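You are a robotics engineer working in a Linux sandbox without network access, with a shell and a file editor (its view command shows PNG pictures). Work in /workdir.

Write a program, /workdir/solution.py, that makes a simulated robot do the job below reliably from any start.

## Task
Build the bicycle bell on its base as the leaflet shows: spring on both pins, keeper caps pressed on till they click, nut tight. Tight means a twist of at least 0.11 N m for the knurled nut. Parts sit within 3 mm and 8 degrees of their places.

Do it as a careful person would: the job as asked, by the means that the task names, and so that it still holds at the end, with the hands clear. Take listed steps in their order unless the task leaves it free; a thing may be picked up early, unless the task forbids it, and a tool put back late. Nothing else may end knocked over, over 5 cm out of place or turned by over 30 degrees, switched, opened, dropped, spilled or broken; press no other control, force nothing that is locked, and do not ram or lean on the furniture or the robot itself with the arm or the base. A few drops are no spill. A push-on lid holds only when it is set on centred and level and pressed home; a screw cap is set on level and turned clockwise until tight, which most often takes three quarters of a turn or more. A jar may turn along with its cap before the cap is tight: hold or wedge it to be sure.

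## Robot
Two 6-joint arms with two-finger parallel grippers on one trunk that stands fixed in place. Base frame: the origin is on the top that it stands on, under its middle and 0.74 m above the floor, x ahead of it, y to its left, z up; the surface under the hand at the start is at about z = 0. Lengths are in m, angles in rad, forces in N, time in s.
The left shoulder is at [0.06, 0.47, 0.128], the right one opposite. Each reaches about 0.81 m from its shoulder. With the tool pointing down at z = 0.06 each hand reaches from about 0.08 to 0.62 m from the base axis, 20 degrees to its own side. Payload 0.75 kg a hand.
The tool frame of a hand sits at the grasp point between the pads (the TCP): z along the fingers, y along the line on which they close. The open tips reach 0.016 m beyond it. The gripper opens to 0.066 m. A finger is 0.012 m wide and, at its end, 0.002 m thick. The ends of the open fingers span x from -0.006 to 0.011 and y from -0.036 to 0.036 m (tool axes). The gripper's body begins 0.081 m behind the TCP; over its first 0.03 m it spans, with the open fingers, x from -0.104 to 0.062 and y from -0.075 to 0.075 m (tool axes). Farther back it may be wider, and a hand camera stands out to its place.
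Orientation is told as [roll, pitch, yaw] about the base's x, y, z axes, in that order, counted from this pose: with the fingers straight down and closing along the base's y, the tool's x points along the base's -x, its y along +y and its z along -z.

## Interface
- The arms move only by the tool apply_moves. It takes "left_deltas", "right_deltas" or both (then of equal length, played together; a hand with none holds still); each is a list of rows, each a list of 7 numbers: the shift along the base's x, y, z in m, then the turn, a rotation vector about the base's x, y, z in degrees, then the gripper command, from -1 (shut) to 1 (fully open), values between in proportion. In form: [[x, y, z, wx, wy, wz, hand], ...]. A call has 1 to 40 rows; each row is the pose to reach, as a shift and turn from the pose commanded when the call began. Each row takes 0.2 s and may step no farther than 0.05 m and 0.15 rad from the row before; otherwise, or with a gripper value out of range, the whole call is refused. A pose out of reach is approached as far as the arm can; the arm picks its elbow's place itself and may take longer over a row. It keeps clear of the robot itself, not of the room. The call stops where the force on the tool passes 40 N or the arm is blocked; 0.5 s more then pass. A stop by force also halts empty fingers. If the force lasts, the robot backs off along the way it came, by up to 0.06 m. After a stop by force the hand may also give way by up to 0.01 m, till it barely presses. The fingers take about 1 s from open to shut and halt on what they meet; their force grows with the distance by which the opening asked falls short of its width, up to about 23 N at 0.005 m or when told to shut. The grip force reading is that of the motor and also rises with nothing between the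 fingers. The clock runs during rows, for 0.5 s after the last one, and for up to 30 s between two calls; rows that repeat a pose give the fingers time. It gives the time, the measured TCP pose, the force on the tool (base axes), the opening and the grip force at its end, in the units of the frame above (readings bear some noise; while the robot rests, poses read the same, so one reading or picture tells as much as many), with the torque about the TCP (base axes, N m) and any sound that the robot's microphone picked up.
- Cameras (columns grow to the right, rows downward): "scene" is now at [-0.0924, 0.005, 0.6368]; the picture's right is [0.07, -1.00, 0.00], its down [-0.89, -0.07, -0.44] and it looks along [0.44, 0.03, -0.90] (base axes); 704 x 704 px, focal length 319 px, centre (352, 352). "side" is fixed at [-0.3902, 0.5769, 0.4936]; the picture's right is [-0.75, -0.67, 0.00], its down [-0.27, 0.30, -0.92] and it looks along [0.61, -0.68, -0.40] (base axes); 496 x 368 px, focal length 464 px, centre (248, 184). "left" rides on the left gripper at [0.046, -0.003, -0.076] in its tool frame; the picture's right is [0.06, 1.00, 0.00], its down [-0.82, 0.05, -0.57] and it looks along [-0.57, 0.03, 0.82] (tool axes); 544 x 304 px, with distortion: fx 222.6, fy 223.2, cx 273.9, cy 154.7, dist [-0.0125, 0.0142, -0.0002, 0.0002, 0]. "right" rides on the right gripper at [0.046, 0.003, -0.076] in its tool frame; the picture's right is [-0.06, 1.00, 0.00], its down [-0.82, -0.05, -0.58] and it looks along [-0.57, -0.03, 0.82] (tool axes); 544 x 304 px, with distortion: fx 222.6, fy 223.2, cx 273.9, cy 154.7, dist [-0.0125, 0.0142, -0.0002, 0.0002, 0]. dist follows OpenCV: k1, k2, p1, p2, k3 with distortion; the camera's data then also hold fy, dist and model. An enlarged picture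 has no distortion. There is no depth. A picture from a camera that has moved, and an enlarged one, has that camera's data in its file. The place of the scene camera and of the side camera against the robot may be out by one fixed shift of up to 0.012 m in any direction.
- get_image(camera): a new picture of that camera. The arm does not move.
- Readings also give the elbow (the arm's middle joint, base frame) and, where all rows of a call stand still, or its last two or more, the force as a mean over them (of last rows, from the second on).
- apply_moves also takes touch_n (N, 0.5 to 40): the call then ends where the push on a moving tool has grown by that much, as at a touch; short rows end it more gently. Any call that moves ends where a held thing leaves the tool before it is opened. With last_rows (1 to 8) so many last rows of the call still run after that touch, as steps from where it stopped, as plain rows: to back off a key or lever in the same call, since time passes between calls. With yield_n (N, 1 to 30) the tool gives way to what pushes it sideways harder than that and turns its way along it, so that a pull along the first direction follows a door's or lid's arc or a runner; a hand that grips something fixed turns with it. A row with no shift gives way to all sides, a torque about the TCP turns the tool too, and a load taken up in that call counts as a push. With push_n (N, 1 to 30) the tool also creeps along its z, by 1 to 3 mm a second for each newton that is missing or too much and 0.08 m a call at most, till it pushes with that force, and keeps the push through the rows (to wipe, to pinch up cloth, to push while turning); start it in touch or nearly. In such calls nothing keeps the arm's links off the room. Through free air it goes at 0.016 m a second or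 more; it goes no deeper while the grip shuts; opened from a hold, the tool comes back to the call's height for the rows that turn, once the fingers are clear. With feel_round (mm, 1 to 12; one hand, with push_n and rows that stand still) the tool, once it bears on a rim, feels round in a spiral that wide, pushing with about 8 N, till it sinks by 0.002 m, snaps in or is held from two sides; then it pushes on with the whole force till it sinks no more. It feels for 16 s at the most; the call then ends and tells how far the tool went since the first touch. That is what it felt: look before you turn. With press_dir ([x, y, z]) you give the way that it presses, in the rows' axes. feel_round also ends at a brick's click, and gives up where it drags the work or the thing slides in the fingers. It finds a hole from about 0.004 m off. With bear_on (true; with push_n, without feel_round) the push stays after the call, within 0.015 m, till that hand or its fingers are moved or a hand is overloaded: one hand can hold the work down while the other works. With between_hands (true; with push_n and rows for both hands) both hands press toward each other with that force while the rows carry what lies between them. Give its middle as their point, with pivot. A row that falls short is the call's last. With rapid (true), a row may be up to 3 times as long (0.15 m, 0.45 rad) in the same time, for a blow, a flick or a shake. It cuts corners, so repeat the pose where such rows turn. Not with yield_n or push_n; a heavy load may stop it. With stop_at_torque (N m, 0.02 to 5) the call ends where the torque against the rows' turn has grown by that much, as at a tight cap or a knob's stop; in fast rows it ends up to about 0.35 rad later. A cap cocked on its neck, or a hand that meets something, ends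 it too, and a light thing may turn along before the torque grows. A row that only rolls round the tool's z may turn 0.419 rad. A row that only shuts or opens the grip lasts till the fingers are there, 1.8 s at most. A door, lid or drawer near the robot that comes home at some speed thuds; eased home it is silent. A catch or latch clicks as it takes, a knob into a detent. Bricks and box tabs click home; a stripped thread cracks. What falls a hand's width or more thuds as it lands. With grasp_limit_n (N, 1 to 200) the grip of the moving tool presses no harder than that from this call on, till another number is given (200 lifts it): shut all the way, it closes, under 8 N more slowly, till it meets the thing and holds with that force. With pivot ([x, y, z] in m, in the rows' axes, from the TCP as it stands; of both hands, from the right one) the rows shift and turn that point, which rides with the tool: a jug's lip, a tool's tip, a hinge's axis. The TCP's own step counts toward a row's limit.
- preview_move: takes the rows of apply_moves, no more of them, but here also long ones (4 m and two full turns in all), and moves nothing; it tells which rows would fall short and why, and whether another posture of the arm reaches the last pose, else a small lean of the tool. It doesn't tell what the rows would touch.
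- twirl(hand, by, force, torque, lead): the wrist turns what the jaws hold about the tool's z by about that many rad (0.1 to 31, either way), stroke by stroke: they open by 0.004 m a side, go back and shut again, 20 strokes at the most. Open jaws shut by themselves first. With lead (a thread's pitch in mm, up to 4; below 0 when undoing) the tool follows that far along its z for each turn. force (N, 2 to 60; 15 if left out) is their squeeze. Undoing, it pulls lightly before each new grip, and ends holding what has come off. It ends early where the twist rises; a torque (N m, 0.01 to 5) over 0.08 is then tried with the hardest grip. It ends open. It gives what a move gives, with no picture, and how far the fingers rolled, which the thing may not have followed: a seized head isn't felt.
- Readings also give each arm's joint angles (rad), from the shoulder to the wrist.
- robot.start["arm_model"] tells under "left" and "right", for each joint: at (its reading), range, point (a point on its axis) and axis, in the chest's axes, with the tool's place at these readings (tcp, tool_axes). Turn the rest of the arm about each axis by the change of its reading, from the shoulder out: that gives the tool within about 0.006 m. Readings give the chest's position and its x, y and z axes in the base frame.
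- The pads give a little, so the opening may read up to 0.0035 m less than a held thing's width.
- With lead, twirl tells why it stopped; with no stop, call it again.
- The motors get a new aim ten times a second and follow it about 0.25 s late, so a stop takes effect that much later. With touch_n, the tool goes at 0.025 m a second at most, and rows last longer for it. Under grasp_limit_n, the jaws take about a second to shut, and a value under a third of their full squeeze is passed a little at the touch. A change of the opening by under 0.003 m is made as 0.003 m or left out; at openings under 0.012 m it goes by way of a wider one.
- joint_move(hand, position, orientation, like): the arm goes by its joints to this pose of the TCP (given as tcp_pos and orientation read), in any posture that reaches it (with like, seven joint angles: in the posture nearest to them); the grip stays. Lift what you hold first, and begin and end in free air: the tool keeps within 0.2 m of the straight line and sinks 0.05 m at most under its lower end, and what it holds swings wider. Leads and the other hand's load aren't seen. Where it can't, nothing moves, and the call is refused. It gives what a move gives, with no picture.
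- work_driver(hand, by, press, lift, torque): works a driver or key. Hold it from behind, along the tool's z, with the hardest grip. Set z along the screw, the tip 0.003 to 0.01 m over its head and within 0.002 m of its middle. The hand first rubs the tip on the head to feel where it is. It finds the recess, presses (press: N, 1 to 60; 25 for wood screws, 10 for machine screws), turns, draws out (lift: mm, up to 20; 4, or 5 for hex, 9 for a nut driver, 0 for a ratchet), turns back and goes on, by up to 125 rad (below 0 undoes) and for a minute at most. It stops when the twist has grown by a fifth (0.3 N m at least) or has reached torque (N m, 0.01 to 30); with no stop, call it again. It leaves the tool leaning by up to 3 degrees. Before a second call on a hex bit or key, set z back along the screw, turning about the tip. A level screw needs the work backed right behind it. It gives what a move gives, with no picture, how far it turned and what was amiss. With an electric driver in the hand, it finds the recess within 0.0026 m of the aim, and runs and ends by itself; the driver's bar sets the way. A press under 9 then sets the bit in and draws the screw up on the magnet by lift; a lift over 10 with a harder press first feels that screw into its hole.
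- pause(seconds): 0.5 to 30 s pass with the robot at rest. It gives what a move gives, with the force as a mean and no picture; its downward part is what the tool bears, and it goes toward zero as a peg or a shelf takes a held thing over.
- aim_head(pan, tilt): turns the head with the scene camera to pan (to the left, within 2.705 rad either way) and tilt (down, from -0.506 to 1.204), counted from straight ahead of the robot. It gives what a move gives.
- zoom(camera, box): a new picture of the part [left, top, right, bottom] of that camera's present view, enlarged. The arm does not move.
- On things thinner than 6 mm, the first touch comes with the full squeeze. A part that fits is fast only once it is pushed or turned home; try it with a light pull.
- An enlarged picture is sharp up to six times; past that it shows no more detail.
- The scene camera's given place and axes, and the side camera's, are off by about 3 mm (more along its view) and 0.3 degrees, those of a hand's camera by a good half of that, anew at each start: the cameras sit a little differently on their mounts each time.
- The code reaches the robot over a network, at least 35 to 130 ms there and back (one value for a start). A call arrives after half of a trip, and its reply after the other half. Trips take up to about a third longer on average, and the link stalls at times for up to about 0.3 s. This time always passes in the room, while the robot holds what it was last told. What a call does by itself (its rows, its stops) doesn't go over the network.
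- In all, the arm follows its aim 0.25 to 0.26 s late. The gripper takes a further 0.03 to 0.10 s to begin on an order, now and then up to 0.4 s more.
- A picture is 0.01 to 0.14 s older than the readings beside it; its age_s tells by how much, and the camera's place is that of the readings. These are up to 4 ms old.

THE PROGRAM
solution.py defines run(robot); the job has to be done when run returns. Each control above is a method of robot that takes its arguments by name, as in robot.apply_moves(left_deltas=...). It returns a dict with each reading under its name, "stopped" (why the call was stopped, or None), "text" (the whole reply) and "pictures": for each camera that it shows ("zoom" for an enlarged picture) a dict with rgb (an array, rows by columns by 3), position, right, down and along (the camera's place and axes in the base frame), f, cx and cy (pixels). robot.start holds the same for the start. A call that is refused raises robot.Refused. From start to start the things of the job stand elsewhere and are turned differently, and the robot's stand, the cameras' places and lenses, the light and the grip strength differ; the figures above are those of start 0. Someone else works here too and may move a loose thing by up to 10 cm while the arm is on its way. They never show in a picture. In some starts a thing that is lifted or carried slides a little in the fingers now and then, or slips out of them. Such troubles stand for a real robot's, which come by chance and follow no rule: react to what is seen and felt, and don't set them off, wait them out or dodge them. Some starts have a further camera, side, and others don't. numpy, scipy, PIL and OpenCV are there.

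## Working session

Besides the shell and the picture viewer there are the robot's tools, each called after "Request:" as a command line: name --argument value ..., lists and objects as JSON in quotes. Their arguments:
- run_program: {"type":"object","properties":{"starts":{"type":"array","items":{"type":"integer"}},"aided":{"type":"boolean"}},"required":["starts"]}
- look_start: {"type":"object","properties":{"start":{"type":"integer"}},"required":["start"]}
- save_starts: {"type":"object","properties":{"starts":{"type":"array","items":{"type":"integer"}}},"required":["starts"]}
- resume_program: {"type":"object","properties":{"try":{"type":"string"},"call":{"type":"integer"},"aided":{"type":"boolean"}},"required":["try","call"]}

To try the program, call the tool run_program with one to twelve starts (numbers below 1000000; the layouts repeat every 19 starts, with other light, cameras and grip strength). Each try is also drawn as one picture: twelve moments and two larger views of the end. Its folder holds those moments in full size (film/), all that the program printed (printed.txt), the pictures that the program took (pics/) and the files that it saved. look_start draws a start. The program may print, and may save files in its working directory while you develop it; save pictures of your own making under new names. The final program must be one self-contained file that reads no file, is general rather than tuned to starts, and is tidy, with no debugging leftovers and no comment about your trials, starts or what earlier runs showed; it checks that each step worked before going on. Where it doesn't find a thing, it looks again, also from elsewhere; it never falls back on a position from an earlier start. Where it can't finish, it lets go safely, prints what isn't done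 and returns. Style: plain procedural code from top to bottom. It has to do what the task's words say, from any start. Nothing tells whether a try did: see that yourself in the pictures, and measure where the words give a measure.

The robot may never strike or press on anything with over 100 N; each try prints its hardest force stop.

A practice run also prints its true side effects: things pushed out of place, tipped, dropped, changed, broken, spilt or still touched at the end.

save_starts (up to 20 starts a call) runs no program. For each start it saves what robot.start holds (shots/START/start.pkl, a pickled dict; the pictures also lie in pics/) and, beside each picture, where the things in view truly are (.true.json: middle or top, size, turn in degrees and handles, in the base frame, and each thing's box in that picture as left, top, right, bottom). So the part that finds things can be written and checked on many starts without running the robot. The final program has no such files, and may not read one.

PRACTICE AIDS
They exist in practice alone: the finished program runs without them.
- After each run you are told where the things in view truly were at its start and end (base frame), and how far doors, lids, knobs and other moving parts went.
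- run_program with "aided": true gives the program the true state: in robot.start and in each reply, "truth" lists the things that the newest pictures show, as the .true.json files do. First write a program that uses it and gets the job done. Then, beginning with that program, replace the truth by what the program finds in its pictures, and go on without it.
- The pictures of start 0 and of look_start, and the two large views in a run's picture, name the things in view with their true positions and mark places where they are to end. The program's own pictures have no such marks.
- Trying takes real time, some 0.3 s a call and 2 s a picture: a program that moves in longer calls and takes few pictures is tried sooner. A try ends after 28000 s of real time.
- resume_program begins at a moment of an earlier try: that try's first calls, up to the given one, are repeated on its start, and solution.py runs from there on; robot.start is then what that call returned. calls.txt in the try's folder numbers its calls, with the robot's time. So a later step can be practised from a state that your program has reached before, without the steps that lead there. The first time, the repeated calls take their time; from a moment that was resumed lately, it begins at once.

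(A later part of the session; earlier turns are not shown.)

```bash
cd /workdir; cat src/70_plan.py
```

```text
# ---------------------------------------------------------------- choosing hands and grips

HOVER = 0.035
SHOVE = 0.035
TILTS = (0, 12, -12, 24, -24, 36, -36, 48, -48)


def part_of(world, name):
    return next(part for part in world["parts"] if part["name"] == name)


def seat_of(world, part):
    """The frame in which a part is to end."""
    if part["kind"] == "spring":
        first = carry(part["host"]["frame"], np.array([*PIN_ON_LEVER, 3.1]) * MM)
        second = carry(world["bell"], np.array([*SPRING_PIN, 3.1]) * MM)
        return pose([*(first + second)[:2] / 2, second[2]], turn(UP * math.atan2(*(second - first)[1::-1])))
    host = part["host"]["frame"] if part["host"] else world["bell"]
    return pose(carry(host, np.array(part["seat"]) * MM), turn(UP * math.radians(yaw_of(host))))


def hover_over(world, part):
    """How far above its seat a part is brought first: well over the post."""
    return max(part["entry"] + 0.025, DISH_HEIGHT + POST_HEIGHT + 0.015 - seat_of(world, part)[2, 3])


def wide_opening(part):
    return part["width"] + 0.010


def release_opening(part):
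    return max(part["width"] + 0.005, 0.0125)


def grip_on(part, yaw, tilt, shallow=0.0):
    """A grip frame in the part's frame. A tilted hand holds with the lower corners of its fingertips."""
    sine, cosine = abs(math.sin(math.radians(tilt))), abs(math.cos(math.radians(tilt)))
    aside = 2.5 * MM * np.clip(math.sin(math.radians(2 * tilt)) / 0.75, -1, 1)
    deepest = part["band"] - part["floor"] - shallow
    depth = np.clip((deepest - (4.92 * MM - abs(aside)) * sine) / max(cosine, 0.1), min(deepest, 1.2 * MM), deepest)
    return pose([0, 0, part["band"]]) @ spun(z=yaw) @ spun(y=tilt) @ pose(rotation=DOWN) @ pose([aside, 0, depth])


def grips_for(part, tilts=TILTS):
    """The ways of holding a part, each with its cost.

    The spring is held by its ends, since it would roll between fingers that close on its coil."""
    yaws = [90] if part["kind"] == "spring" else np.arange(0, max(1, part["period"] - 2), 15)
    return [((tilt / 35) ** 2 + 0.6 * shallow, grip_on(part, yaw, tilt, shallow * MM))
            for tilt in tilts for yaw in yaws for shallow in part["shallows"]]


def alike_turns(part):
    return [spun(z=yaw) for yaw in np.arange(0, 359, part["period"] or (15 if part["rest"] else 7.5))]


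def reach_cost(hand, frame, rise):
    """The strain of working at a frame that is approached from so far above."""
    angles = arm_angles(hand, as_read(hand, frame))
    top = arm_angles(hand, as_read(hand, shifted(frame, rise * UP)), angles[4])
    if top[2] < 0.5 or abs(top[4]) < 0.25 or abs(top[3] - angles[3]) > 0.7 or (top != within_limits(hand, top)).any():
        return math.inf
    return strain(hand, angles)


def room_cost(blocks, hand, frame, opening, back, distance, flare=0.0):
    """The cost of the tightest place on the way to a frame. With flare, more room is wanted farther back."""
    cost = 0.0
    for step in np.linspace(3 * MM, distance, max(3, int(distance / 0.013) if flare else 0)):
        tips, body = clearance(blocks, shifted(frame, step * back), opening)
        if tips < 1.6 * MM or body < 6 * MM:
            return math.inf
        cost = max(cost, 400 * max(0, 4 * MM + flare * step - tips) + 50 * max(0, 0.03 - body))
    return cost if arm_clearance(blocks, hand, arm_angles(hand, as_read(hand, frame))) > 0 else math.inf


def mast_cost(frame, opening):
    """The cost of fingers near the mast's foot, which the arm shuns by readings that may be a centimetre off."""
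    corners = np.concatenate([finger_corners(opening, side, back) for side in (-1, 1) for back in (0, 15, 30, 45)])
    corners = carry(frame, corners * MM)
    return 700 * max(0, MAST_FOOT + 0.015 - np.linalg.norm(corners[corners[:, 2] < 0.045, :2], axis=1).min(initial=1))


def approach(world, blocks, hand, frame, opening, slanted):
    """The cost and the way of coming to a frame on the table: from above, or else along the fingers."""
    if clearance(blocks, frame, opening)[0] > 0.1 * MM:
        ways = [(0.0, UP, HOVER), (0.5, -frame[:3, 2], 2 * HOVER)]
        for extra, back, distance in ways[:2 if slanted else 1]:
            # The hand arrives some millimetres off its aim, so it starts from where there is room for that.
            while distance < 0.11 and min(clearance(blocks, shifted(frame, (distance + 0.02) * back), opening)) < 0.012:
                distance += 0.015
            eyes = [carry(shifted(frame, step * back) @ pose(-hand["tips"]), world["lenses"][hand["name"]]["mount"][:3, 3])
                    for step in (0.01, distance)]
            cost = room_cost(blocks, hand, frame, opening, back, distance, 0.05)
            spot = frame[None, :3, 3] + 6 * MM * UP
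            blind = frame[2, 3] < DISH_HEIGHT and any(hidden(world["stand"], world["bell"], eye, spot, 4 * MM)[0] for eye in eyes)
            if cost < math.inf and not blind:
                return cost + extra + mast_cost(frame, opening), back, distance
    return math.inf, None, None


def plan_pick(world, blocks, hand, part, grip, bound=math.inf):
    """The cost of taking a part by this grip, and the way to do it. Ways that have failed cost more."""
    def finish_cost(choice):
        turned, opening = choice
        frame = part["frame"] @ turned @ grip
        if clearance(itself, frame, part["width"] + 2 * MM)[0] < 0:
            return math.inf, None
        cost, back, distance = approach(world, blocks, hand, frame, opening, not part["rest"] or part["kind"] == "spring")
        return cost, dict(hand=hand, grip=turned @ grip, turned=turned, back=back, distance=distance, opening=opening)

    itself = obstacles([(part["shape"], part["frame"])])
    options = []
    for turned in alike_turns(part):
        frame = part["frame"] @ turned @ grip
        if frame[2, 2] < -0.55:
            failures = sum(norm(gap(frame, other)[3:]) < 0.4 for name, other in part["failed"] if name == hand["name"])
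            cost = reach_cost(hand, frame, HOVER) + 1.2 * failures
            options.append((cost, (turned, wide_opening(part))))
            if not part["rest"]:
                options.append((cost + 0.9, (turned, release_opening(part))))
    return cheapest(options, finish_cost, bound)


def plan_seat(world, blocks, hand, part, grip, bound=math.inf):
    """The cost of seating a part that is held by this grip, and the turn in which to do it."""
    seat, rise, options = seat_of(world, part), hover_over(world, part), []
    for turned in alike_turns(part):
        frame = shifted(seat @ turned @ grip, part["entry"] * UP)
        options.append((reach_cost(hand, frame, rise - part["entry"]), turned))
    seat = shifted(seat, (part["drop"] - MM) * UP)
    return cheapest(options, lambda turned: (room_cost(blocks, hand, seat @ turned @ grip, release_opening(part), UP, rise), turned), bound)


def plan_direct(world, part):
    """The best hand and grip for taking a part from where it lies straight to its seat."""
    around, others = obstacles(standing(world)), obstacles(standing(world, part))

    def finish_cost(choice):
        hand, grip = choice
        seat_cost, turned = plan_seat(world, others, hand, part, grip)
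        pick_cost, plan = plan_pick(world, around, hand, part, grip) if seat_cost < math.inf else (math.inf, None)
        return seat_cost + pick_cost, plan and dict(plan, seat_turn=turned @ inverse(plan["turned"]))

    grips = grips_for(part, (0,) if part["kind"] == "nut" else TILTS)
    return cheapest([(cost, (hand, grip)) for hand in world["hands"].values() for cost, grip in grips], finish_cost, 9)


def plan_turning(world, part):
    """The best hand and grip for turning a part where it sits."""
    blocks = obstacles(standing(world))
    options = [(cost + 0.3 * hand["parked"], (hand, grip)) for hand in world["hands"].values() for cost, grip in grips_for(part)]
    return cheapest(options, lambda choice: plan_pick(world, blocks, choice[0], part, choice[1]))[1]


def plan_press(world, part):
    """A hand and a grip frame for pressing on a cap with the shut fingertips."""
    top, blocks, options = carry(part["frame"], [0, 0, part["corners"][:, 2].max()]), obstacles(standing(world, part)), []
    for hand, yaw, lean in itertools.product(world["hands"].values(), range(0, 360, 15), (0, 7, 14, 20)):
        frame = pose(top, facing(hand, pose(top))) @ spun(y=-lean) @ spun(z=yaw) @ pose(rotation=DOWN)
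        cost = (lean / 10) ** 2 + abs(math.cos(math.radians(yaw))) * lean / 10 + 0.3 * hand["parked"]
        options.append((cost + reach_cost(hand, frame, HOVER), (hand, frame)))
    return cheapest(options, lambda choice: (room_cost(blocks, *choice, 0.0, UP, HOVER), choice))[1]


def plan_screwing(world, nut):
    """The hand that stands best upright over the nut, and its grip frame above it."""
    options = []
    for hand in world["hands"].values():
        frame = pose(seat_of(world, nut)[:3, 3], facing(hand, world["bell"]) @ DOWN)
        options.append((reach_cost(hand, frame, HOVER) + 0.3 * hand["parked"], hand, shifted(frame, HOVER * UP)))
    return min(options, key=lambda option: option[0])[1:]


def free_spots(world, blocks, part):
    """Level places with room for a part, those first that both hands reach."""
    grid = np.array([[x, y, z] for x in np.arange(0.08, 0.46, 0.02) for y in np.arange(-0.3, 0.31, 0.02) for z in (0, BOARD_TOP)])
    ring = round_points(0, 0, part["radius"] + 0.012, 0, 12)
    spots = []
    for spot in grid:
        solid_below = spot[2] == 0 or room_for(blocks, spot + ring - 3 * MM * UP).max() < 0
        if solid_below and room_for(blocks, spot + np.r_[ring, 0.5 * ring] + 4 * MM * UP).min() > 2 * MM:
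            far = max(norm((spot - hand["shoulder"])[:2]) for hand in world["hands"].values())
            room = room_for(blocks, spot + np.array([[0, 0, 0.07], [0, 0, 0.11]])).min()
            spots.append((20 * max(0, far - 0.53) + 15 * max(0, 0.07 - room) + 5 * max(0, 0.11 - norm((spot - world["bell"][:3, 3])[:2])), spot))
    chosen = []
    for cost, spot in sorted(spots, key=lambda item: item[0]):
        if len(chosen) < 5 and all(norm(spot - other) > 0.05 for _, other in chosen):
            chosen.append((cost, spot))
    return chosen


def plan_place(blocks, spots, hand, part, grip):
    """The cost and the frame of setting down a part held by this grip: upright, or from upside down on its side."""
    yaw, tilt = math.degrees(math.atan2(-grip[0, 1], grip[1, 1])), math.degrees(math.atan2(grip[2, 0], -grip[2, 2]))
    options = []
    for (spot_cost, spot), heading, rest in itertools.product(spots, range(0, 360, 20), (0, 10, 20, 30)):
        ending = -math.copysign(rest + (90 if abs(tilt) > 110 else 0), tilt)
        turned = spun(z=heading) @ spun(y=ending) @ spun(z=-yaw)
        corners = carry(turned, part["corners"] - part["middle"])
        place = pose(spot - corners[:, 2].min() * UP) @ turned @ pose(-part["middle"])
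        options.append((spot_cost + (rest / 12) ** 2 + reach_cost(hand, place @ grip, HOVER), place))
    return cheapest(options, lambda place: (room_cost(blocks, hand, place @ grip, wide_opening(part), UP, HOVER), place))


def plan_relay(world, part):
    """The best way of taking a part to set it down where it can be taken better."""
    around, others = obstacles(standing(world)), obstacles(standing(world, part))
    spots = free_spots(world, others, part)
    tilts = (116, -116, 128, -128, 140, -140) if lean_of(part["frame"]) > 135 else range(-72, 73, 6)

    def finish_cost(choice):
        hand, grip = choice
        pick_cost, plan = plan_pick(world, around, hand, part, grip)
        return pick_cost + (plan_place(others, spots, hand, part, grip)[0] if plan else 0), plan

    return cheapest([(0.3 * cost, (hand, grip)) for hand in world["hands"].values() for cost, grip in grips_for(part, tilts)], finish_cost)


def crowding(blocks, part, spot, level):
    """How much stands beside and above a part that lies at a spot."""
    beside = room_for(blocks, round_points(*spot, part["radius"] + 0.01, level + 4 * MM, 12))
    above = room_for(blocks, np.array([[*spot, z] for z in (0.06, 0.08, 0.11)]))
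    return 0.3 * (beside < 0).sum() + 100 * max(0, 0.045 - above.min())


def plan_shove(world, part):
    """A hand, a grip frame and a shift with which the shut fingertips push a hemmed-in part into the open."""
    others, around = obstacles(standing(world, part)), obstacles(standing(world))
    skin, middle = obstacles([(part["shape"], part["frame"])])["points"], carry(part["frame"], part["middle"])
    level, options = skin[:, 2].min(), []
    slants = [(0, 0), *itertools.product((12, 24, 36, 48), range(-90, 91, 30))]
    for heading in range(0, 360, 15):
        way = spun(z=heading)[:3, 0]
        if min(room_for(others, skin[::4] + share * SHOVE * way + 2 * MM * UP).min() for share in (0.3, 0.6, 1)) < 0:
            continue
        end = (middle + SHOVE * way)[:2]
        crowded = crowding(others, part, end, level)
        if crowded > 0.9 * crowding(others, part, middle[:2], level):
            continue
        far = min(norm(end - hand["shoulder"][:2]) for hand in world["hands"].values())
        start = middle - way * (((middle - skin[skin[:, 2] < level + 0.012]) @ way).max() + 9 * MM)
        for (lean, sway), yaw in itertools.product(slants, range(0, 360, 30)):
            axes = spun(z=heading + sway) @ spun(y=-lean) @ spun(z=yaw - sway) @ pose(rotation=DOWN)
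            frame = shifted(axes, [*start[:2], level + 1.5 * MM + 5 * MM * abs(axes[2, 0])])
            cost = crowded + 40 * max(0, far - 0.52) + (lean / 40) ** 2 + 0.5 * (yaw % 90 > 0)
            options += [(cost, (hand, frame, SHOVE * way)) for hand in world["hands"].values()]

    def finish_cost(choice):
        hand, frame, shift = choice
        cost = 0.0
        for blocks, place in ((around, frame), (others, shifted(frame, shift))):
            cost += reach_cost(hand, place, HOVER) / 2 + mast_cost(place, 0.0)
            if cost < math.inf:
                cost += room_cost(blocks, hand, place, 0.0, -frame[:3, 2], 2 * HOVER)
        return cost, choice

    return cheapest(options, finish_cost)[1]


def plan_lookout(world, hands, point, distance, side=None):
    """A hand and a grip frame from which its camera sees a point, if possible from a given side."""
    placed = standing(world)
    blocks, options = obstacles(placed), []
    for hand, yaw, tilt in itertools.product(hands, range(0, 360, 20), (0, 15, -15, 30, -30, 45, -45)):
        frame = pose(point) @ spun(z=yaw) @ spun(y=tilt) @ pose(rotation=DOWN) @ pose([0, 0, -distance])
        eye = carry(frame @ pose(-hand["tips"]), world["lenses"][hand["name"]]["mount"][:3, 3])
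        slant = 0 if side is None else 3 * norm(unit(eye - point)[:2] - 0.45 * side[:2])
        options.append((reach_cost(hand, frame, 0.01) + (tilt / 35) ** 2 + slant + 0.3 * hand["parked"], (hand, frame, eye)))

    def finish_cost(choice):
        hand, frame, eye = choice
        room = travel_room(blocks, hand, arm_angles(hand, as_read(hand, frame)))
        blind = any(hidden(shape, place, eye, np.array([point + 0.06 * UP * (point[2] > 0.05)]), 4 * MM)[0] for shape, place in world["fixed"])
        return math.inf if room < 0.015 else 3 * blind + 60 * max(0, 0.035 - room), (hand, frame)

    return cheapest(options, finish_cost)[1]
```

```bash
cd /workdir; sed -n 1,290p src/80_act.py
```

```text
# ---------------------------------------------------------------- looking with the hands

GOOD_MATCH = 0.28


def spread_in(frame, origin, sigmas):
    """Covariance of a pose at origin, from spreads in mm and degrees along and about the axes of a frame."""
    axes = frame[:3, :3]
    mix = np.block([[axes, np.cross(axes.T, origin - frame[:3, 3]).T], [np.zeros((3, 3)), axes]])
    return mix @ np.diag(np.r_[np.array(sigmas[:3]) * MM, np.radians(sigmas[3:])] ** 2) @ mix.T


def hand_covers(world, hand, *apart_from):
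    """What may hide something at the bell from a hand's camera, apart from the base itself."""
    others = [part for part in world["parts"] if not any(part is other for other in apart_from)]
    covers = [finger_cover(hand)] + [(part["shape"], part["frame"], 0.4 * MM) for part in others if part["built"]]
    return covers + [(part["shape"], grip_frame(hand) @ hand["hold"], MM) for part in others if part is hand["held"]]


def sight_fingers(world, hand):
    """Finds where the fingertips lie before the hand's camera."""
    frame, shape = grip_frame(hand), fingers_shape(hand["opening"])
    view = zoom_on(world, hand["name"], carry(frame, shape["points"]), 8 * MM)
    seen, match, _ = locate(shape, [frame], [view], spread(3, 3, 0.2, 0.2), 6 * MM)
    trace_view('fingers', view, [(shape, seen)])
    trace('fingers', match, carry(inverse(true_tool(hand)), seen[:3, 3]) * 1e3)
    if match > GOOD_MATCH:
        hand["tips"] = carry(inverse(true_tool(hand)), seen[:3, 3])
    return match > GOOD_MATCH


def sight_fixed(world, hand, shape, frame, covariance, reach, but=None):
    """Fits something whose frame is known in a hand's camera, and mends the hand's pose by it."""
    view, covers = zoom_on(world, hand["name"], carry(frame, shape["points"]), reach), hand_covers(world, hand, but)
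    deeper = unit(frame[:3, 3] - view["frame"][:3, 3]) * math.sqrt(covariance[2, 2])
    guesses = [shifted(frame, share * deeper) for share in (0, 0.9, -0.9, 1.8, -1.8)]
    seen, match, _ = locate(shape, guesses, [view], covariance, reach, covers, 8)
    trace_view('fixed', view, [(shape, seen)], covers)
    trace('  fixed', match, gap(frame, seen) * DEG, hand['offset'] * 1e3, np.degrees(turn_of(hand['lean'])))
    if match > 0.22:
        correct(hand, seen, frame)
        hand["at_bell"] = hand["lean"], hand["offset"]
    return match > 0.22


def sight_surroundings(world, hand, view):
    """Mends a hand's pose by all that is known and shows in its whole picture. Tells whether that was enough."""
    eye, covers = view["frame"], hand_covers(world, hand)
    loose = [(part["shape"], part["frame"]) for part in world["parts"] if part["rest"] and part["frame"] is not None]
    fixed = [(shape, frame) for shape, frame in world["fixed"][1:] if shape is not world["leaflet"]]
    scene = dict(pieces=[(shape, inverse(eye) @ frame) for shape, frame in fixed[:1] + loose + fixed[1:]])
    starts = [(0.5, eye)]
    for guess in (eye @ spun(z=twist) for twist in (0, 3, -3)):
        for score, shift in slide(scene, guess, view, 36, covers, 2):
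            starts.append((score * (1 - (norm(shift) / 70) ** 2), guess @ pose(rotation=turn(np.array([-shift[1], shift[0], 0]) / view["f"]))))
    covariance = spread_in(true_tool(hand), eye[:3, 3], (5, 5, 5, 3, 3, 3))
    fits = [refine(scene, start, [view], eye, covariance, covers, (6.0, 3.0, 1.5, 1.0))
            for _, start in sorted(starts, key=lambda item: -item[0])[:4]]
    seen, match, _ = max(fits, key=lambda fit: fit[1])
    count = len(seen_edges(scene, seen, view, covers)[0])
    trace_view('around', view, [(scene, seen)], covers[:1])
    trace('  around', match, count, gap(eye, seen) * DEG)
    if match < 0.33 or count < 150:
        return False
    correct(hand, seen, eye)
    view["frame"] = eye @ inverse(seen) @ eye
    return True


def sight_bell(world, hand, rough):
    """Mends a hand's pose by the bell's base or, once that is covered, by the dome."""
    dome = part_of(world, "dome")
    if dome["built"]:
        seat = seat_of(world, dome)
        require(sight_fixed(world, hand, dome["shape"], seat, spread(8, 5, 0.05, 0.05), 0.015 if rough else 4 * MM, dome), "the dome was not seen")
        sight_fixed(world, hand, world["crown"], seat, spread(0.7, 0.2, 0.05, 0.05), 1.5 * MM, dome)
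        return
    if rough:
        require(sight_fixed(world, hand, world["stand"], world["bell"], spread(12, 9, 3, 3), 0.03), "the stand was not seen")
    require(sight_fixed(world, hand, world["dish"], world["bell"], spread(2, 2, 1, 1), 3 * MM), "the base was not seen")


def close_up(world, hand, part, reach):
    return zoom_on(world, hand["name"], carry(part["frame"], part["corners"]), reach + 3 * MM)


def fit_part(view, part, covariance, reach, covers, turns=(np.eye(4),), depths=(0,)):
    """Fits a part near its known frame. Gives the frame and the match.

    The search starts from each of the turns, and from each of the depths, which are shares of its distance."""
    about, away = pose(part["middle"]), carry(part["frame"], part["middle"]) - view["frame"][:3, 3]
    guesses = [shifted(part["frame"], depth * away) @ about @ turned @ inverse(about) for turned in turns for depth in depths]
    seen, match, _ = locate(part["shape"], guesses, [view], covariance, reach, covers)
    trace_view(part['kind'], view, [(part["shape"], seen)], covers)
    trace('  part', part['name'], match, gap(part['frame'], seen) * DEG)
    return seen, match


def grips(hand, part):
    return part["width"] - 3.8 * MM < hand["opening"] < part["width"] + 1.5 * MM


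def sight_held(world, hand):
    """Measures how the part lies between the fingers; it may have slid or twisted there."""
    part, frame = hand["held"], grip_frame(hand)
    part["frame"] = frame @ hand["hold"]
    require(grips(hand, part), "it has left the fingers")
    covers = [finger_cover(hand), (world["post"], world["bell"], 0.5 * MM)]
    covariance = spread_in(frame, part["frame"][:3, 3], (1.5, 0.6, 1.0, 1.5, 2.5, 4))
    seen, match = fit_part(close_up(world, hand, part, 3 * MM), part, covariance, 3 * MM, covers)
    if match < max(0.4, 0.8 * hand["match"]):
        axes = part["frame"][:3, :3].T @ frame[:3, :3]
        turns = [spun(*pitch * axes[:, 1]) @ spun(z=yaw) for pitch in sorted(range(-40, 41, 10), key=abs)
                 for yaw in ((0, 6, -6, 12, -12) if part["period"] > 90 else (0,))]
        wider = fit_part(close_up(world, hand, part, 8 * MM), part, 9 * covariance, 8 * MM, covers, turns)
        seen, match = wider if wider[1] > 1.15 * match else (seen, match)
    hand["unseen"] = 0 if match > GOOD_MATCH else hand["unseen"] + 1
    require(hand["unseen"] < 3, "it was not seen in the fingers")
    if match > GOOD_MATCH:
        part["frame"], hand["hold"], hand["match"] = seen, inverse(frame) @ seen, max(match, 0.9 * hand["match"])


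def sight_built(world, hand, part, swing, loose=False):
    """Measures a part on the bell that may have swung by so many degrees or, if loose, be off its seat."""
    riders = [other for other in world["parts"] if other["host"] is part and other["built"] and part["kind"] == "rotor"]
    place = seat_of(world, part)[:3, 3] + UP * part["drop"] * (part["kind"] == "nut") / 2
    model = dict(part, frame=pose(place, turn(UP * math.radians(yaw_of(part["frame"])))))
    if part["kind"] == "spring":
        model["frame"], swing = seat_of(world, part), 0
    if riders:
        model["shape"] = rotor_shape(*([other["seat"][0] for other in riders if other["kind"] == kind] for kind in ("ring", "cap")))
    covers = hand_covers(world, hand, part, *riders, part["kind"] == "spring" and part["host"]) + [(world["post"], world["bell"], 0)]
    turns = [spun(z=yaw) for yaw in (sorted(range(-swing, swing + 1, 5), key=abs) if part["period"] > 90 else (0,))]
    view = close_up(world, hand, model, 4 * MM if loose else 1.5 * MM)
    seen, match = fit_part(view, model, spread(0.7, 0.7, 1.0, 4 if swing else 1), 1.4 * MM, covers, turns)
    if loose:
        turns = [spun(z=yaw) for yaw in (0, 7, -7)] if part["kind"] == "spring" else turns
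        free = fit_part(view, model, spread(2, 2, 2, 4), 4 * MM, covers, turns, (0, -0.02, 0.02, -0.04))
        seen, match = free if free[1] > (1.0 if part["kind"] == "nut" else 1.15) * match else (seen, match)
    if match > GOOD_MATCH:
        part["frame"] = seen
        for rider in riders:
            rider["frame"] = seat_of(world, rider)
    return match > GOOD_MATCH


def follow_part(world, hand, part, reach):
    """Fits a part that is to be taken in a hand's camera. What it seems shifted by is put down to the hand."""
    covers = hand_covers(world, hand, part) + [(world["post" if part["frame"][2, 3] > 0.07 else "stand"], world["bell"], MM)]
    turns = [spun(z=yaw) for yaw in ((0, -6, 6) if part["period"] and reach > 5 * MM else (0,))]
    depths = (0, -0.04, 0.04) if reach > 3 * MM else (0,)
    rolls = part["kind"] == "spring" and not part["rest"]
    covariance = spread(reach / MM, min(reach / MM, 4), 8 if rolls else 1, 3)
    seen, match = fit_part(close_up(world, hand, part, reach), part, covariance, reach, covers, turns, depths)
    # At the first look, a part's peg may be taken for the part.
    found = match > (0.22 if reach < 5 * MM else 0.36 if part["rest"] else GOOD_MATCH)
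    if found:
        shift = carry(part["frame"], part["middle"]) - carry(seen, part["middle"])
        hand["offset"], part["frame"] = hand["offset"] + shift, shifted(seen, shift)
    return found


# ---------------------------------------------------------------- taking and placing

def bring(world, hand, frame):
    """Parks the other hand, and takes this one to a frame in free air."""
    for other in world["hands"].values():
        if other is not hand:
            park(obstacles(standing(world)), other)
    travel(obstacles(standing(world)), hand, frame)


def look_from(world, hands, point, distance, side=None):
    """Brings one of the hands to where it sees a point. Gives that hand and its whole picture, or None."""
    lookout = plan_lookout(world, hands, point, distance, side)
    if lookout is None:
        return None
    hand, frame = lookout
    trust_bell(hand)
    set_opening(hand, FULL_OPENING)
    bring(world, hand, frame)
    view = zoom_on(world, hand["name"])
    view["placed"] = sight_surroundings(world, hand, view)
    learn_table(world, view)
    return hand, view


def pick(world, part, plan):
    """Takes a part and lifts it. One that is not seen gets a second look before it counts as lost."""
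    hand, grip, back = plan["hand"], plan["grip"], plan["back"]
    set_opening(hand, plan["opening"], grasp_limit_n=200)
    bring(world, hand, shifted(part["frame"] @ grip, (plan["distance"] + 0.02) * back))
    if not part["rest"]:
        sight_surroundings(world, hand, zoom_on(world, hand["name"]))
    part["failed"].append((hand["name"], part["frame"] @ grip))
    for reach, height, last in ((0.015, plan["distance"] - 0.01, 5 * MM), (4 * MM, 0.012, 3 * MM), (2 * MM, 0.0, 2 * MM)):
        if not follow_part(world, hand, part, reach) and height > 0:
            part["frame"], part["sure"] = None if len(part["failed"]) % 2 == 0 else part["frame"], False
            raise Mishap("it was not at its place")
        short = sink(hand, shifted(part["frame"] @ grip, height * back), back=back, last=last)
        require(short < 4 * MM, "the fingers did not get down to it")
    if short < -1.5 * MM:
        rise(hand, 8 * MM, back)
        sink(hand, shifted(part["frame"] @ grip, MM * back), back=back, last=1.5 * MM)
    set_opening(hand, 0.0, grasp_limit_n=part["squeeze"])
    trace('  shut', hand['opening'] * 1e3, short * 1e3, gap(part['frame'] @ grip, grip_frame(hand))[:3] * 1e3)
    hand.update(held=part, hold=inverse(grip_frame(hand)) @ part["frame"], match=0.0, unseen=1)
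    part["rest"] = None
    sight_held(world, hand)
    rise(hand, plan["distance"], back)
    sight_held(world, hand)
    part["failed"].pop()


def let_go(world, hand, distance, share=1.0):
    """Opens as wide as there is room for, and draws back."""
    part, frame = hand["held"], grip_frame(hand)
    part["frame"] = frame @ hand["hold"]
    blocks = obstacles(standing(world))
    roomy = clearance(blocks, shifted(frame, 3 * MM * UP), wide_opening(part))[0] > 2.5 * MM
    hand["held"] = None
    set_opening(hand, wide_opening(part) if roomy else release_opening(part), grasp_limit_n=200)
    trace('  open', roomy, gap(frame, grip_frame(hand))[:3] * 1e3)
    rise(hand, distance, share=share)


def put_down(world, hand):
    """Sets the held part down at a free place."""
    part, blocks = hand["held"], obstacles(standing(world))
    trust_bell(hand)
    place = plan_place(blocks, free_spots(world, blocks, part), hand, part, inverse(hand["hold"]))[1]
    require(place is not None, "there is no place to put it down")
    frame = place @ inverse(hand["hold"])
    trace('  put down', place[:3, 3] * 1e3, lean_of(place))
    bring(world, hand, shifted(frame, HOVER * UP))
    sink(hand, shifted(frame, 0.011 * UP), last=4 * MM)
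    short = sink(hand, shifted(frame, -0.012 * UP), guided=True)
    trace('  short', short * 1e3)
    hand["offset"] = hand["offset"] + (0.012 - short) * UP
    let_go(world, hand, HOVER, 0.5)
    part["sure"] = False


def shove(world, part, hand, frame, shift):
    """Pushes a part along the table with the shut fingertips."""
    back = -frame[:3, 2]
    trust_bell(hand)
    set_opening(hand, 0.0, grasp_limit_n=200)
    bring(world, hand, shifted(frame, 2 * HOVER * back))
    sight_surroundings(world, hand, zoom_on(world, hand["name"]))
    for reach, height, last in ((0.015, 0.02, 4 * MM), (4 * MM, 0.0, 2 * MM)):
        follow_part(world, hand, part, reach)
        require(sink(hand, shifted(frame, height * back), back=back, last=last) < 4 * MM, "the fingers did not get behind it")
    short = sink(hand, shifted(frame, shift), back=-unit(shift), last=5 * MM)
    part["frame"], part["rest"] = shifted(part["frame"], unit(shift) * max(0, norm(shift) - short - 6 * MM)), None
    rise(hand, 2 * HOVER, back)


def aim(world, hand, height):
    """The grip frame at which the held part is so far above its seat."""
    return shifted(seat_of(world, hand["held"]) @ hand["turn"] @ inverse(hand["hold"]), height * UP)


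def lower(world, hand, height, **options):
    return sink(hand, aim(world, hand, height), hand["hold"][:3, 3], **options)


def rehearse(world, part, plan):
    """Looks at the bell from where the hand will hold the dome, which then hides it."""
    hand, frame = plan["hand"], seat_of(world, part) @ plan["seat_turn"] @ plan["grip"]
    trust_bell(hand)
    set_opening(hand, FULL_OPENING)
    bring(world, hand, shifted(frame, hover_over(world, part) * UP))
    sight_bell(world, hand, True)
    sink(hand, shifted(frame, (part["entry"] + 3 * MM) * UP), last=5 * MM)
    sight_bell(world, hand, False)


def line_up(world, hand):
    """Lowers the held part in stages till its bore meets the pin. Before each, it is measured against its seat."""
    part = hand["held"]
    entry = SHOULDER_HEIGHT if part["kind"] == "rotor" else part["entry"]
    stages = (part["entry"] + 0.02, 5 * MM), (entry + 9 * MM, 3 * MM), (entry - MM, 2 * MM)
    for index, (height, last) in enumerate(stages):
        sight_held(world, hand)
        if part["kind"] != "dome":
            sight_bell(world, hand, index == 0)
        if part["host"] and part["kind"] != "nut" and index < 2:
            sight_built(world, hand, part["host"], 0 if index else 10)
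```

```bash
cd /workdir; sed -n 291,490p src/80_act.py
```

```text
        trace('  at', gap(aim(world, hand, 0), grip_frame(hand)) * DEG)
        lower(world, hand, height, last=last, waits=5 * (index == 2))


def send_home(world, hand):
    """Takes the part from the top of its pin down to its seat. Tells whether it got there."""
    part = hand["held"]
    short = lower(world, hand, part["drop"], last=2.5 * MM, guided=True, stray=3.3 * MM)
    trace('  short', short * 1e3)
    if part["kind"] not in ("spring", "cap", "nut") or hand["clicked"] or short == math.inf:
        return short < part["slack"] or hand["clicked"]
    # These enter by so little, or slip past their pins so easily, that only the camera can tell.
    sight_held(world, hand)
    sight_bell(world, hand, False)
    if part["kind"] == "spring":
        miss = off_seat(world, part)
        aside, above = np.linalg.norm(miss[:, :2], axis=1).max(), miss[:, 2].max() - part["entry"]
        return (aside < 2 * MM and above < 0) or (aside < MM and above < 1.8 * MM)
    miss = part["frame"][:3, 3] - seat_of(world, part)[:3, 3]
    trace('  entered', miss * 1e3)
    return hand["clicked"] or miss[2] < (part["entry"] + part["drop"]) / 2 or (part["kind"] == "nut" and norm(miss[:2]) < 0.8 * MM)


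def askew(world, part):
    """By how many degrees a part is turned from its seat."""
    return wrapped(yaw_of(part["frame"]) - yaw_of(seat_of(world, part)), part["period"]) if part["period"] > 90 else 0


def off_seat(world, part):
    """How far a part's bore, or each of the spring's eyes, is from where it is to end."""
    ends = np.array([[-SPRING_EYE, 0, 0], [SPRING_EYE, 0, 0]] if part["kind"] == "spring" else [[0, 0, 0]]) * MM
    miss = np.array([min(carry(part["frame"], ends) - end, key=norm) for end in carry(seat_of(world, part), ends)])
    trace('  off', part['name'], miss.ravel() * 1e3, askew(world, part), lean_of(part['frame']))
    return miss


def sits(world, part):
    """Whether a part, as last measured, is on its pin or pins and down on its seat."""
    miss = off_seat(world, part)
    farthest, highest = (3.5 * MM, part["entry"] + MM) if part["kind"] == "nut" else (2.2 * MM, 2.5 * MM)
    return np.linalg.norm(miss[:, :2], axis=1).max() < farthest and -2.5 * MM < miss[:, 2].min() and miss[:, 2].max() < highest


def seen_seated(world, hand, part):
    """Whether the hand's camera shows a part at its place; None if it does not show it at all."""
    if part["kind"] != "dome":
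        sight_bell(world, hand, True)
    if part["host"] and part["kind"] != "nut":
        sight_built(world, hand, part["host"], 25 if part["kind"] == "cap" else 10)
    return sits(world, part) if sight_built(world, hand, part, 15, True) else None


def check_seated(world, hand, part):
    """Makes sure that a part which was just let go sits at its place, if need be by a second look from elsewhere."""
    part["built"] = True
    verdict = seen_seated(world, hand, part)
    trace_truth(world, part)
    if not verdict and look_from(world, [hand], seat_of(world, part)[:3, 3], 0.075, -grip_frame(hand)[:3, 0]):
        verdict = seen_seated(world, hand, part)
    part["built"] = bool(verdict) or part["fast"]
    if verdict is None and not part["built"]:
        part["frame"] = None
    require(part["built"], "it does not sit at its place")


def seat(world, hand):
    """Puts the held part on its seat, lets go of it and checks it."""
    part, hand["clicked"] = hand["held"], False
    trust_bell(hand)
    bring(world, hand, aim(world, hand, hover_over(world, part) + 5 * MM))
    for tries_left in (4, 3, 2, 1, 0):
        line_up(world, hand)
        home = send_home(world, hand)
        trace('  seated', home, gap(aim(world, hand, 0), grip_frame(hand)) * DEG)
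        if home:
            break
        require(tries_left, "it does not go onto its pin")
        rise(hand, 0.03, share=0.5)
    part["fast"] = hand["clicked"] and part["kind"] == "cap"
    let_go(world, hand, hover_over(world, part))
    check_seated(world, hand, part)


# ---------------------------------------------------------------- making fast

ROLL_AXIS = np.array([-4.0, 0, 0]) * MM  # in the grip frame
STROKE = 5.4
TIGHT = 0.18


def press_on(world, cap):
    """Presses a cap till it clicks, with the shut fingertips, which cannot slide along it."""
    plan = plan_press(world, cap)
    require(plan, "no hand can press it")
    hand, frame = plan
    hand["clicked"] = False
    trust_bell(hand)
    set_opening(hand, 0.0)
    bring(world, hand, shifted(frame, (HOVER + 5 * MM) * UP))
    sight_bell(world, hand, True)
    sink(hand, shifted(frame, 0.012 * UP), last=4 * MM)
    require(follow_part(world, hand, cap, 4 * MM), "it was not seen under the fingers")
    trace_checkpoint(world, 'press')
    sink(hand, shifted(frame, MM * UP))
    press(hand, 34)
    cap["fast"] = hand["clicked"]
    rise(hand, HOVER)
    set_opening(hand, 0.04)
    check_seated(world, hand, cap)
    require(cap["fast"], "it did not click")


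def turn_straight(world, part):
    """Turns a seated part about its pin till it points as the leaflet shows."""
    for _ in range(3):
        trace('  askew', askew(world, part))
        plan = plan_turning(world, part) if abs(askew(world, part)) > 3.5 else None
        if plan is None:
            return
        hand, frame = plan["hand"], part["frame"] @ plan["grip"]
        trust_bell(hand)
        set_opening(hand, wide_opening(part))
        bring(world, hand, shifted(frame, (HOVER + 0.015) * UP))
        for height, last in ((0.015, 4 * MM), (0.0, 2 * MM)):
            sight_bell(world, hand, height > 0)
            sight_built(world, hand, part, 5)
            require(sink(hand, shifted(part["frame"] @ plan["grip"], height * UP), last=last) < 4 * MM, "the fingers did not get down to it")
        set_opening(hand, 0.0)
        about, angle = pose(part["frame"][:3, 3]), -askew(world, part)
        swing = about @ spun(z=angle) @ inverse(about)
        send(hand, [nudged(hand["command"], gap(true_tool(hand), swing @ true_tool(hand)) * share) for share in (0.5, 1, 1)])
        part["frame"] = swing @ part["frame"]
        set_opening(hand, wide_opening(part))
        rise(hand, HOVER + 0.015)
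        sight_bell(world, hand, True)
        sight_built(world, hand, part, 15)
        trace_truth(world, part)


def twist(hand):
    """The torque with which the hand's roll is resisted."""
    return -hand["read"][:3, 2] @ hand["reply"][hand["name"] + "_ft_torque"]


def straddle(world, hand, nut):
    """Brings the open fingers around the nut, with the wrist's axis on the post, unless they are there."""
    def goal(height):
        heading = math.radians(yaw_of(grip_frame(hand) @ pose(rotation=DOWN)))
        return pose(seat_of(world, nut)[:3, 3] + height * UP, turn(UP * heading) @ DOWN) @ pose(-ROLL_AXIS)

    sight_bell(world, hand, True)
    miss = gap(goal(0), grip_frame(hand))
    trace('  straddle', miss * DEG)
    if norm(miss[:2]) > 3 * MM or not 1.2 * MM < miss[2] < 7 * MM:
        if miss[2] < 0.02:
            rise(hand, 0.022)
        sink(hand, goal(0.016), ROLL_AXIS, last=4 * MM)
        sight_bell(world, hand, False)
        require(sink(hand, goal(5 * MM), ROLL_AXIS) < 3 * MM, "the fingers did not get down to it")


def tighten(hand):
    """Turns on in small steps till the twist is well over what is asked. Tells whether it came to that."""
    for _ in range(8):
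        roll(hand, 0.045)
        trace('   twist', twist(hand))
        if twist(hand) > TIGHT:
            return True
        if hand["sense"] * arm_angles(hand, hand["read"])[5] > 2.88:
            break
    return False


def screw_on(world, nut):
    """Turns the nut down stroke by stroke, and tight."""
    hand, frame = plan_screwing(world, nut)
    trust_bell(hand)
    set_opening(hand, 0.03)
    bring(world, hand, frame)
    by_joints(hand, hand["command"], angles_now(hand, hand["command"]))
    for _ in range(14):
        roll(hand, -STROKE / 2 - hand["sense"] * arm_angles(hand, hand["command"])[5])
        straddle(world, hand, nut)
        set_opening(hand, 0.0)
        tight = grips(hand, nut) and not roll(hand, STROKE, stop_at_torque=0.08) and tighten(hand)
        set_opening(hand, 0.03)
        if tight or not sight_built(world, hand, nut, 0, True):
            break
    rise(hand, HOVER)
    check_seated(world, hand, nut)
    nut["fast"] = tight and nut["frame"][2, 3] < seat_of(world, nut)[2, 3] + 2.5 * MM
    require(nut["fast"], "it did not come tight")
```

```bash
cd /workdir; cat src/90_run.py
```

```text
# ---------------------------------------------------------------- keeping track of the things

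def new_world(robot):
    hands = {name: new_hand(robot, name) for name in ("left", "right")}
    lenses = {name: lens_of(robot.start["pictures"][name], hand["read"]) for name, hand in hands.items()}
    return dict(robot=robot, hands=hands, lenses=lenses, shift=np.zeros(3), parts=parts_in_order(), bell=None, troubled=False,
                fixed=[(robot_shape(hands.values()), np.eye(4))], boards=[gear_board_shape(), dome_board_shape()],
                leaflet=leaflet_shape(), stand=stand_shape(), dish=dish_shape(), post=post_shape(), crown=crown_shape())


def park_both(world):
    for hand in world["hands"].values():
        park(obstacles(standing(world)), hand)
    return True


def aim_head(world, pan, tilt):
    world["robot"].aim_head(pan=pan, tilt=tilt)
    world["lenses"]["scene"] = lens_of(world["robot"].get_image(camera="scene")["pictures"]["scene"])
    view = whole_table(world)
    learn_table(world, view)
    return view


def survey(world):
    """Finds the leaflet, the stand and the boards with the scene camera, from several places if need be."""
    park_both(world)
    for pan, tilt in ((0, 1.15), (0.5, 0.9), (-0.5, 0.9)):
        view = aim_head(world, pan, tilt)
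        del world["fixed"][1:]
        leaflet = find_leaflet(world, view)
        if leaflet is not None:
            world["fixed"].append((world["leaflet"], leaflet))
        if world["bell"] is None:
            world["bell"] = find_stand(world, view)
            if world["bell"] is None:
                continue
            world["shift"][2], world["bell"][2, 3] = DISH_HEIGHT - world["bell"][2, 3], DISH_HEIGHT
            view = whole_table(world)
        world["fixed"].append((world["stand"], world["bell"]))
        boards = [None, None]
        for index, shape in enumerate(world["boards"]):
            boards[index] = find_board(world, view, shape)
            if boards[index] is not None:
                world["fixed"].append((shape, boards[index]))
        if all(board is not None for board in boards):
            break
    require(world["bell"] is not None, "the stand was not found")
    return boards


def place_on_boards(world, boards):
    for part in world["parts"]:
        if part["rest"] and boards[part["rest"][0]] is not None:
            part["frame"], part["sure"] = boards[part["rest"][0]] @ pose(np.array(part["rest"][1:]) * MM), True


def meet_bell(world, hand):
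    """Takes a hand's first look at the bell, which tells how that hand truly leans."""
    for distance in (0.085, 0.11, 0.14):
        try:
            if look_from(world, [hand], world["bell"][:3, 3], distance):
                return sight_bell(world, hand, True)
        except Mishap as mishap:
            print("Looking at the bell again:", mishap)


def search(world, part):
    """Seeks a part with the scene camera, and then with the hands' cameras."""
    park_both(world)
    frame, like = max((seek_in(world, part, view) for view in table_views(world)), key=lambda item: item[1])
    if part["rest"] and part["frame"] is not None:
        if identify(world, part, "scene", carry(part["frame"], part["middle"]), 3 * MM)[1] > max(0.35, 0.8 * like):
            return
    part["frame"], part["rest"] = None, None
    ways = [world["bell"][:3, :3] @ spun(z=yaw)[:3, 0] for yaw in (90, 270, 180, 0)]
    middle = carry(world["bell"], [0.03, 0, 0.01 - DISH_HEIGHT])
    places = [(world["bell"][:3, 3], None)] if world["parts"][0]["built"] else []
    places += [(middle + 0.05 * way, way) for way in sorted(ways, key=lambda way: -way[0])]
    places += [(np.array([x, y, 0.01]), None) for y in (0.12, -0.12, 0.33, -0.33) for x in (0.12, 0.33)]
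    for index, (point, side) in enumerate(places):
        if like > (0.42 if 0 < index < 5 else 0.3):
            break
        sighting = look_from(world, world["hands"].values(), point, 0.13, side)
        if sighting:
            frame, like = max((frame, like), seek_in(world, part, sighting[1]), key=lambda item: item[1])
    if like < 0.3 and part["decoys"]:
        # Nothing else is left, so the likeliest of the things that were turned down gets another chance.
        frame, like = max((frame, like), *part["decoys"], key=lambda item: item[1])
        part["decoys"], part["doubt"] = [], 0.7 * part["doubt"]
    require(like > 0.2, "it was not found")
    part["frame"], part["sure"] = frame, False


def inspect(world, part):
    """Makes sure, from close by, that a thing is the part and how it lies. In doubt, it looks again from elsewhere."""
    middle, lying = carry(part["frame"], part["middle"]), part["frame"]
    # How far the spring has rolled shows only when it is seen lengthwise.
    side, best = lying[:3, 0] if part["kind"] == "spring" else None, (lying, 0.0)
    for reach in (0.016, 0.03):
        sighting = look_from(world, world["hands"].values(), middle, 0.07, side)
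        if not sighting:
            break
        hand, view = sighting
        frame, like = identify(world, part, hand["name"], middle, reach)
        shift = (middle - carry(frame, part["middle"])) * [1, 1, 0]
        if norm(shift) < 0.012 and not view["placed"]:
            hand["offset"], frame = hand["offset"] + shift, shifted(frame, shift)
        best = max(best, (frame, like), key=lambda item: item[1])
        if like > 0.42:
            break
        side = turn(UP * 2) @ unit((view["frame"][:3, 3] - middle) * [1, 1, 0])
    if best[1] < part["doubt"]:
        part["decoys"].append((lying, best[1]))
        part["frame"] = None
        raise Mishap("what was taken for it is something else")
    part["frame"], part["sure"], part["decoys"] = best[0], True, []


def find_again(world, part):
    """Finds a part that is not where it was. Its board may have been moved, or else the part alone."""
    place_on_boards(world, survey(world))
    search(world, part)


# ---------------------------------------------------------------- the job

def recover(world):
    """After a mishap, frees the hands: a part that is still held is put down."""
    for hand in world["hands"].values():
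        part = hand["held"]
        if hand["parked"]:
            continue
        if part:
            send(hand, [hand["command"]] * 3)
        if part and not grips(hand, part):
            part["frame"], hand["held"] = None, None
        if not hand["held"] and hand["opening"] < 0.0125:
            set_opening(hand, 0.0125, grasp_limit_n=200)
        retreat(hand)
        if hand["held"]:
            put_down(world, hand)


def make_sure(world, part):
    if part["frame"] is None:
        find_again(world, part)
    if not part["sure"]:
        inspect(world, part)


def relay(world, part):
    """Sets a part down where it can be taken better or, if no hand can take it, pushes it there."""
    plan = plan_relay(world, part)[1]
    if plan and len(part["failed"]) < 4:
        trace('== relay', part['name'], plan['hand']['name'], np.degrees(math.atan2(plan['grip'][2, 0], -plan['grip'][2, 2])))
        pick(world, part, plan)
        put_down(world, plan["hand"])
        return
    part["sure"], part["failed"] = False, []
    push = plan_shove(world, part)
    require(push, "no hand can take it")
    trace('== shove', part['name'], push[0]['name'], push[2])
    shove(world, part, *push)


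def make_way(world, nut):
    """Moves the nut at once if the dome would hem it in later. Tells whether that is settled."""
    trace_checkpoint(world, 'way')
    if nut["frame"] is None or norm((nut["frame"] - world["bell"])[:2, 3]) > 0.1:
        return True
    make_sure(world, nut)
    dome = nut["host"]
    lying, dome["frame"] = dome["frame"], seat_of(world, dome)
    cost, dome["frame"] = plan_direct(world, nut)[0], lying
    if cost > 4:
        relay(world, nut)
    return True


def bring_to_seat(world, part):
    """Takes a part to its seat or, if no grip leads there, a step of the way."""
    make_sure(world, part)
    plan = plan_direct(world, part)[1]
    if plan is None:
        relay(world, part)
        return
    trace('== plan', part['name'], plan['hand']['name'], np.degrees(math.atan2(plan['grip'][2, 0], -plan['grip'][2, 2])))
    if part["kind"] == "dome":
        rehearse(world, part, plan)
    pick(world, part, plan)
    plan["hand"]["turn"] = plan["seat_turn"]
    seat(world, plan["hand"])


def make_fast(world, part):
    """Does what a part needs once it is on its seat."""
    if part["kind"] == "cap" and not part["fast"]:
        press_on(world, part)
    if part["kind"] == "nut":
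        screw_on(world, part)
    if part["name"] in ("lever", "second cap"):
        turn_straight(world, part["host"] or part)


def finished(part):
    return part["fast"] if part["kind"] in ("cap", "nut") else part["built"]


def fit_on(world, part):
    """One try at fitting a part. Tells whether it is done."""
    trace_checkpoint(world, part['name'])
    if not part["built"]:
        bring_to_seat(world, part)
    if part["built"]:
        make_fast(world, part)
    return finished(part)


def persist(world, what, tries, step, *arguments):
    """Repeats a step till it tells that it is done. After a mishap, the hands are freed first."""
    for _ in range(tries):
        try:
            if world["troubled"]:
                recover(world)
                world["troubled"] = False
            if step(world, *arguments):
                return True
        except (Mishap, world["robot"].Refused) as mishap:
            print("Trouble with the %s: %s" % (what, mishap))
            trace('MISHAP', what, mishap)
            world["troubled"] = True
    return False


def prepare(world):
    """Finds the things, and learns how each hand truly stands."""
    place_on_boards(world, survey(world))
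    for hand in world["hands"].values():
        sight_fingers(world, hand)
    views = table_views(world)
    for part in world["parts"]:
        if part["frame"] is None:
            frame, like = max((seek_in(world, part, view) for view in views), key=lambda item: item[1])
            part["frame"] = frame if like > 0.3 else None
    for hand in world["hands"].values():
        meet_bell(world, hand)
    for part in world["parts"]:
        if part["frame"] is None:
            persist(world, part["name"], 1, search, part)
    return True


def run(robot):
    world = new_world(robot)
    if persist(world, "survey", 3, prepare):
        persist(world, "nut", 4, make_way, part_of(world, "nut"))
        for part in world["parts"]:
            if not persist(world, part["name"], 14, fit_on, part):
                break
    persist(world, "arms", 3, park_both)
    undone = [part["name"] for part in world["parts"] if not finished(part)]
    print("Not done: " + ", ".join(undone) if undone else "The bell is built.")
```

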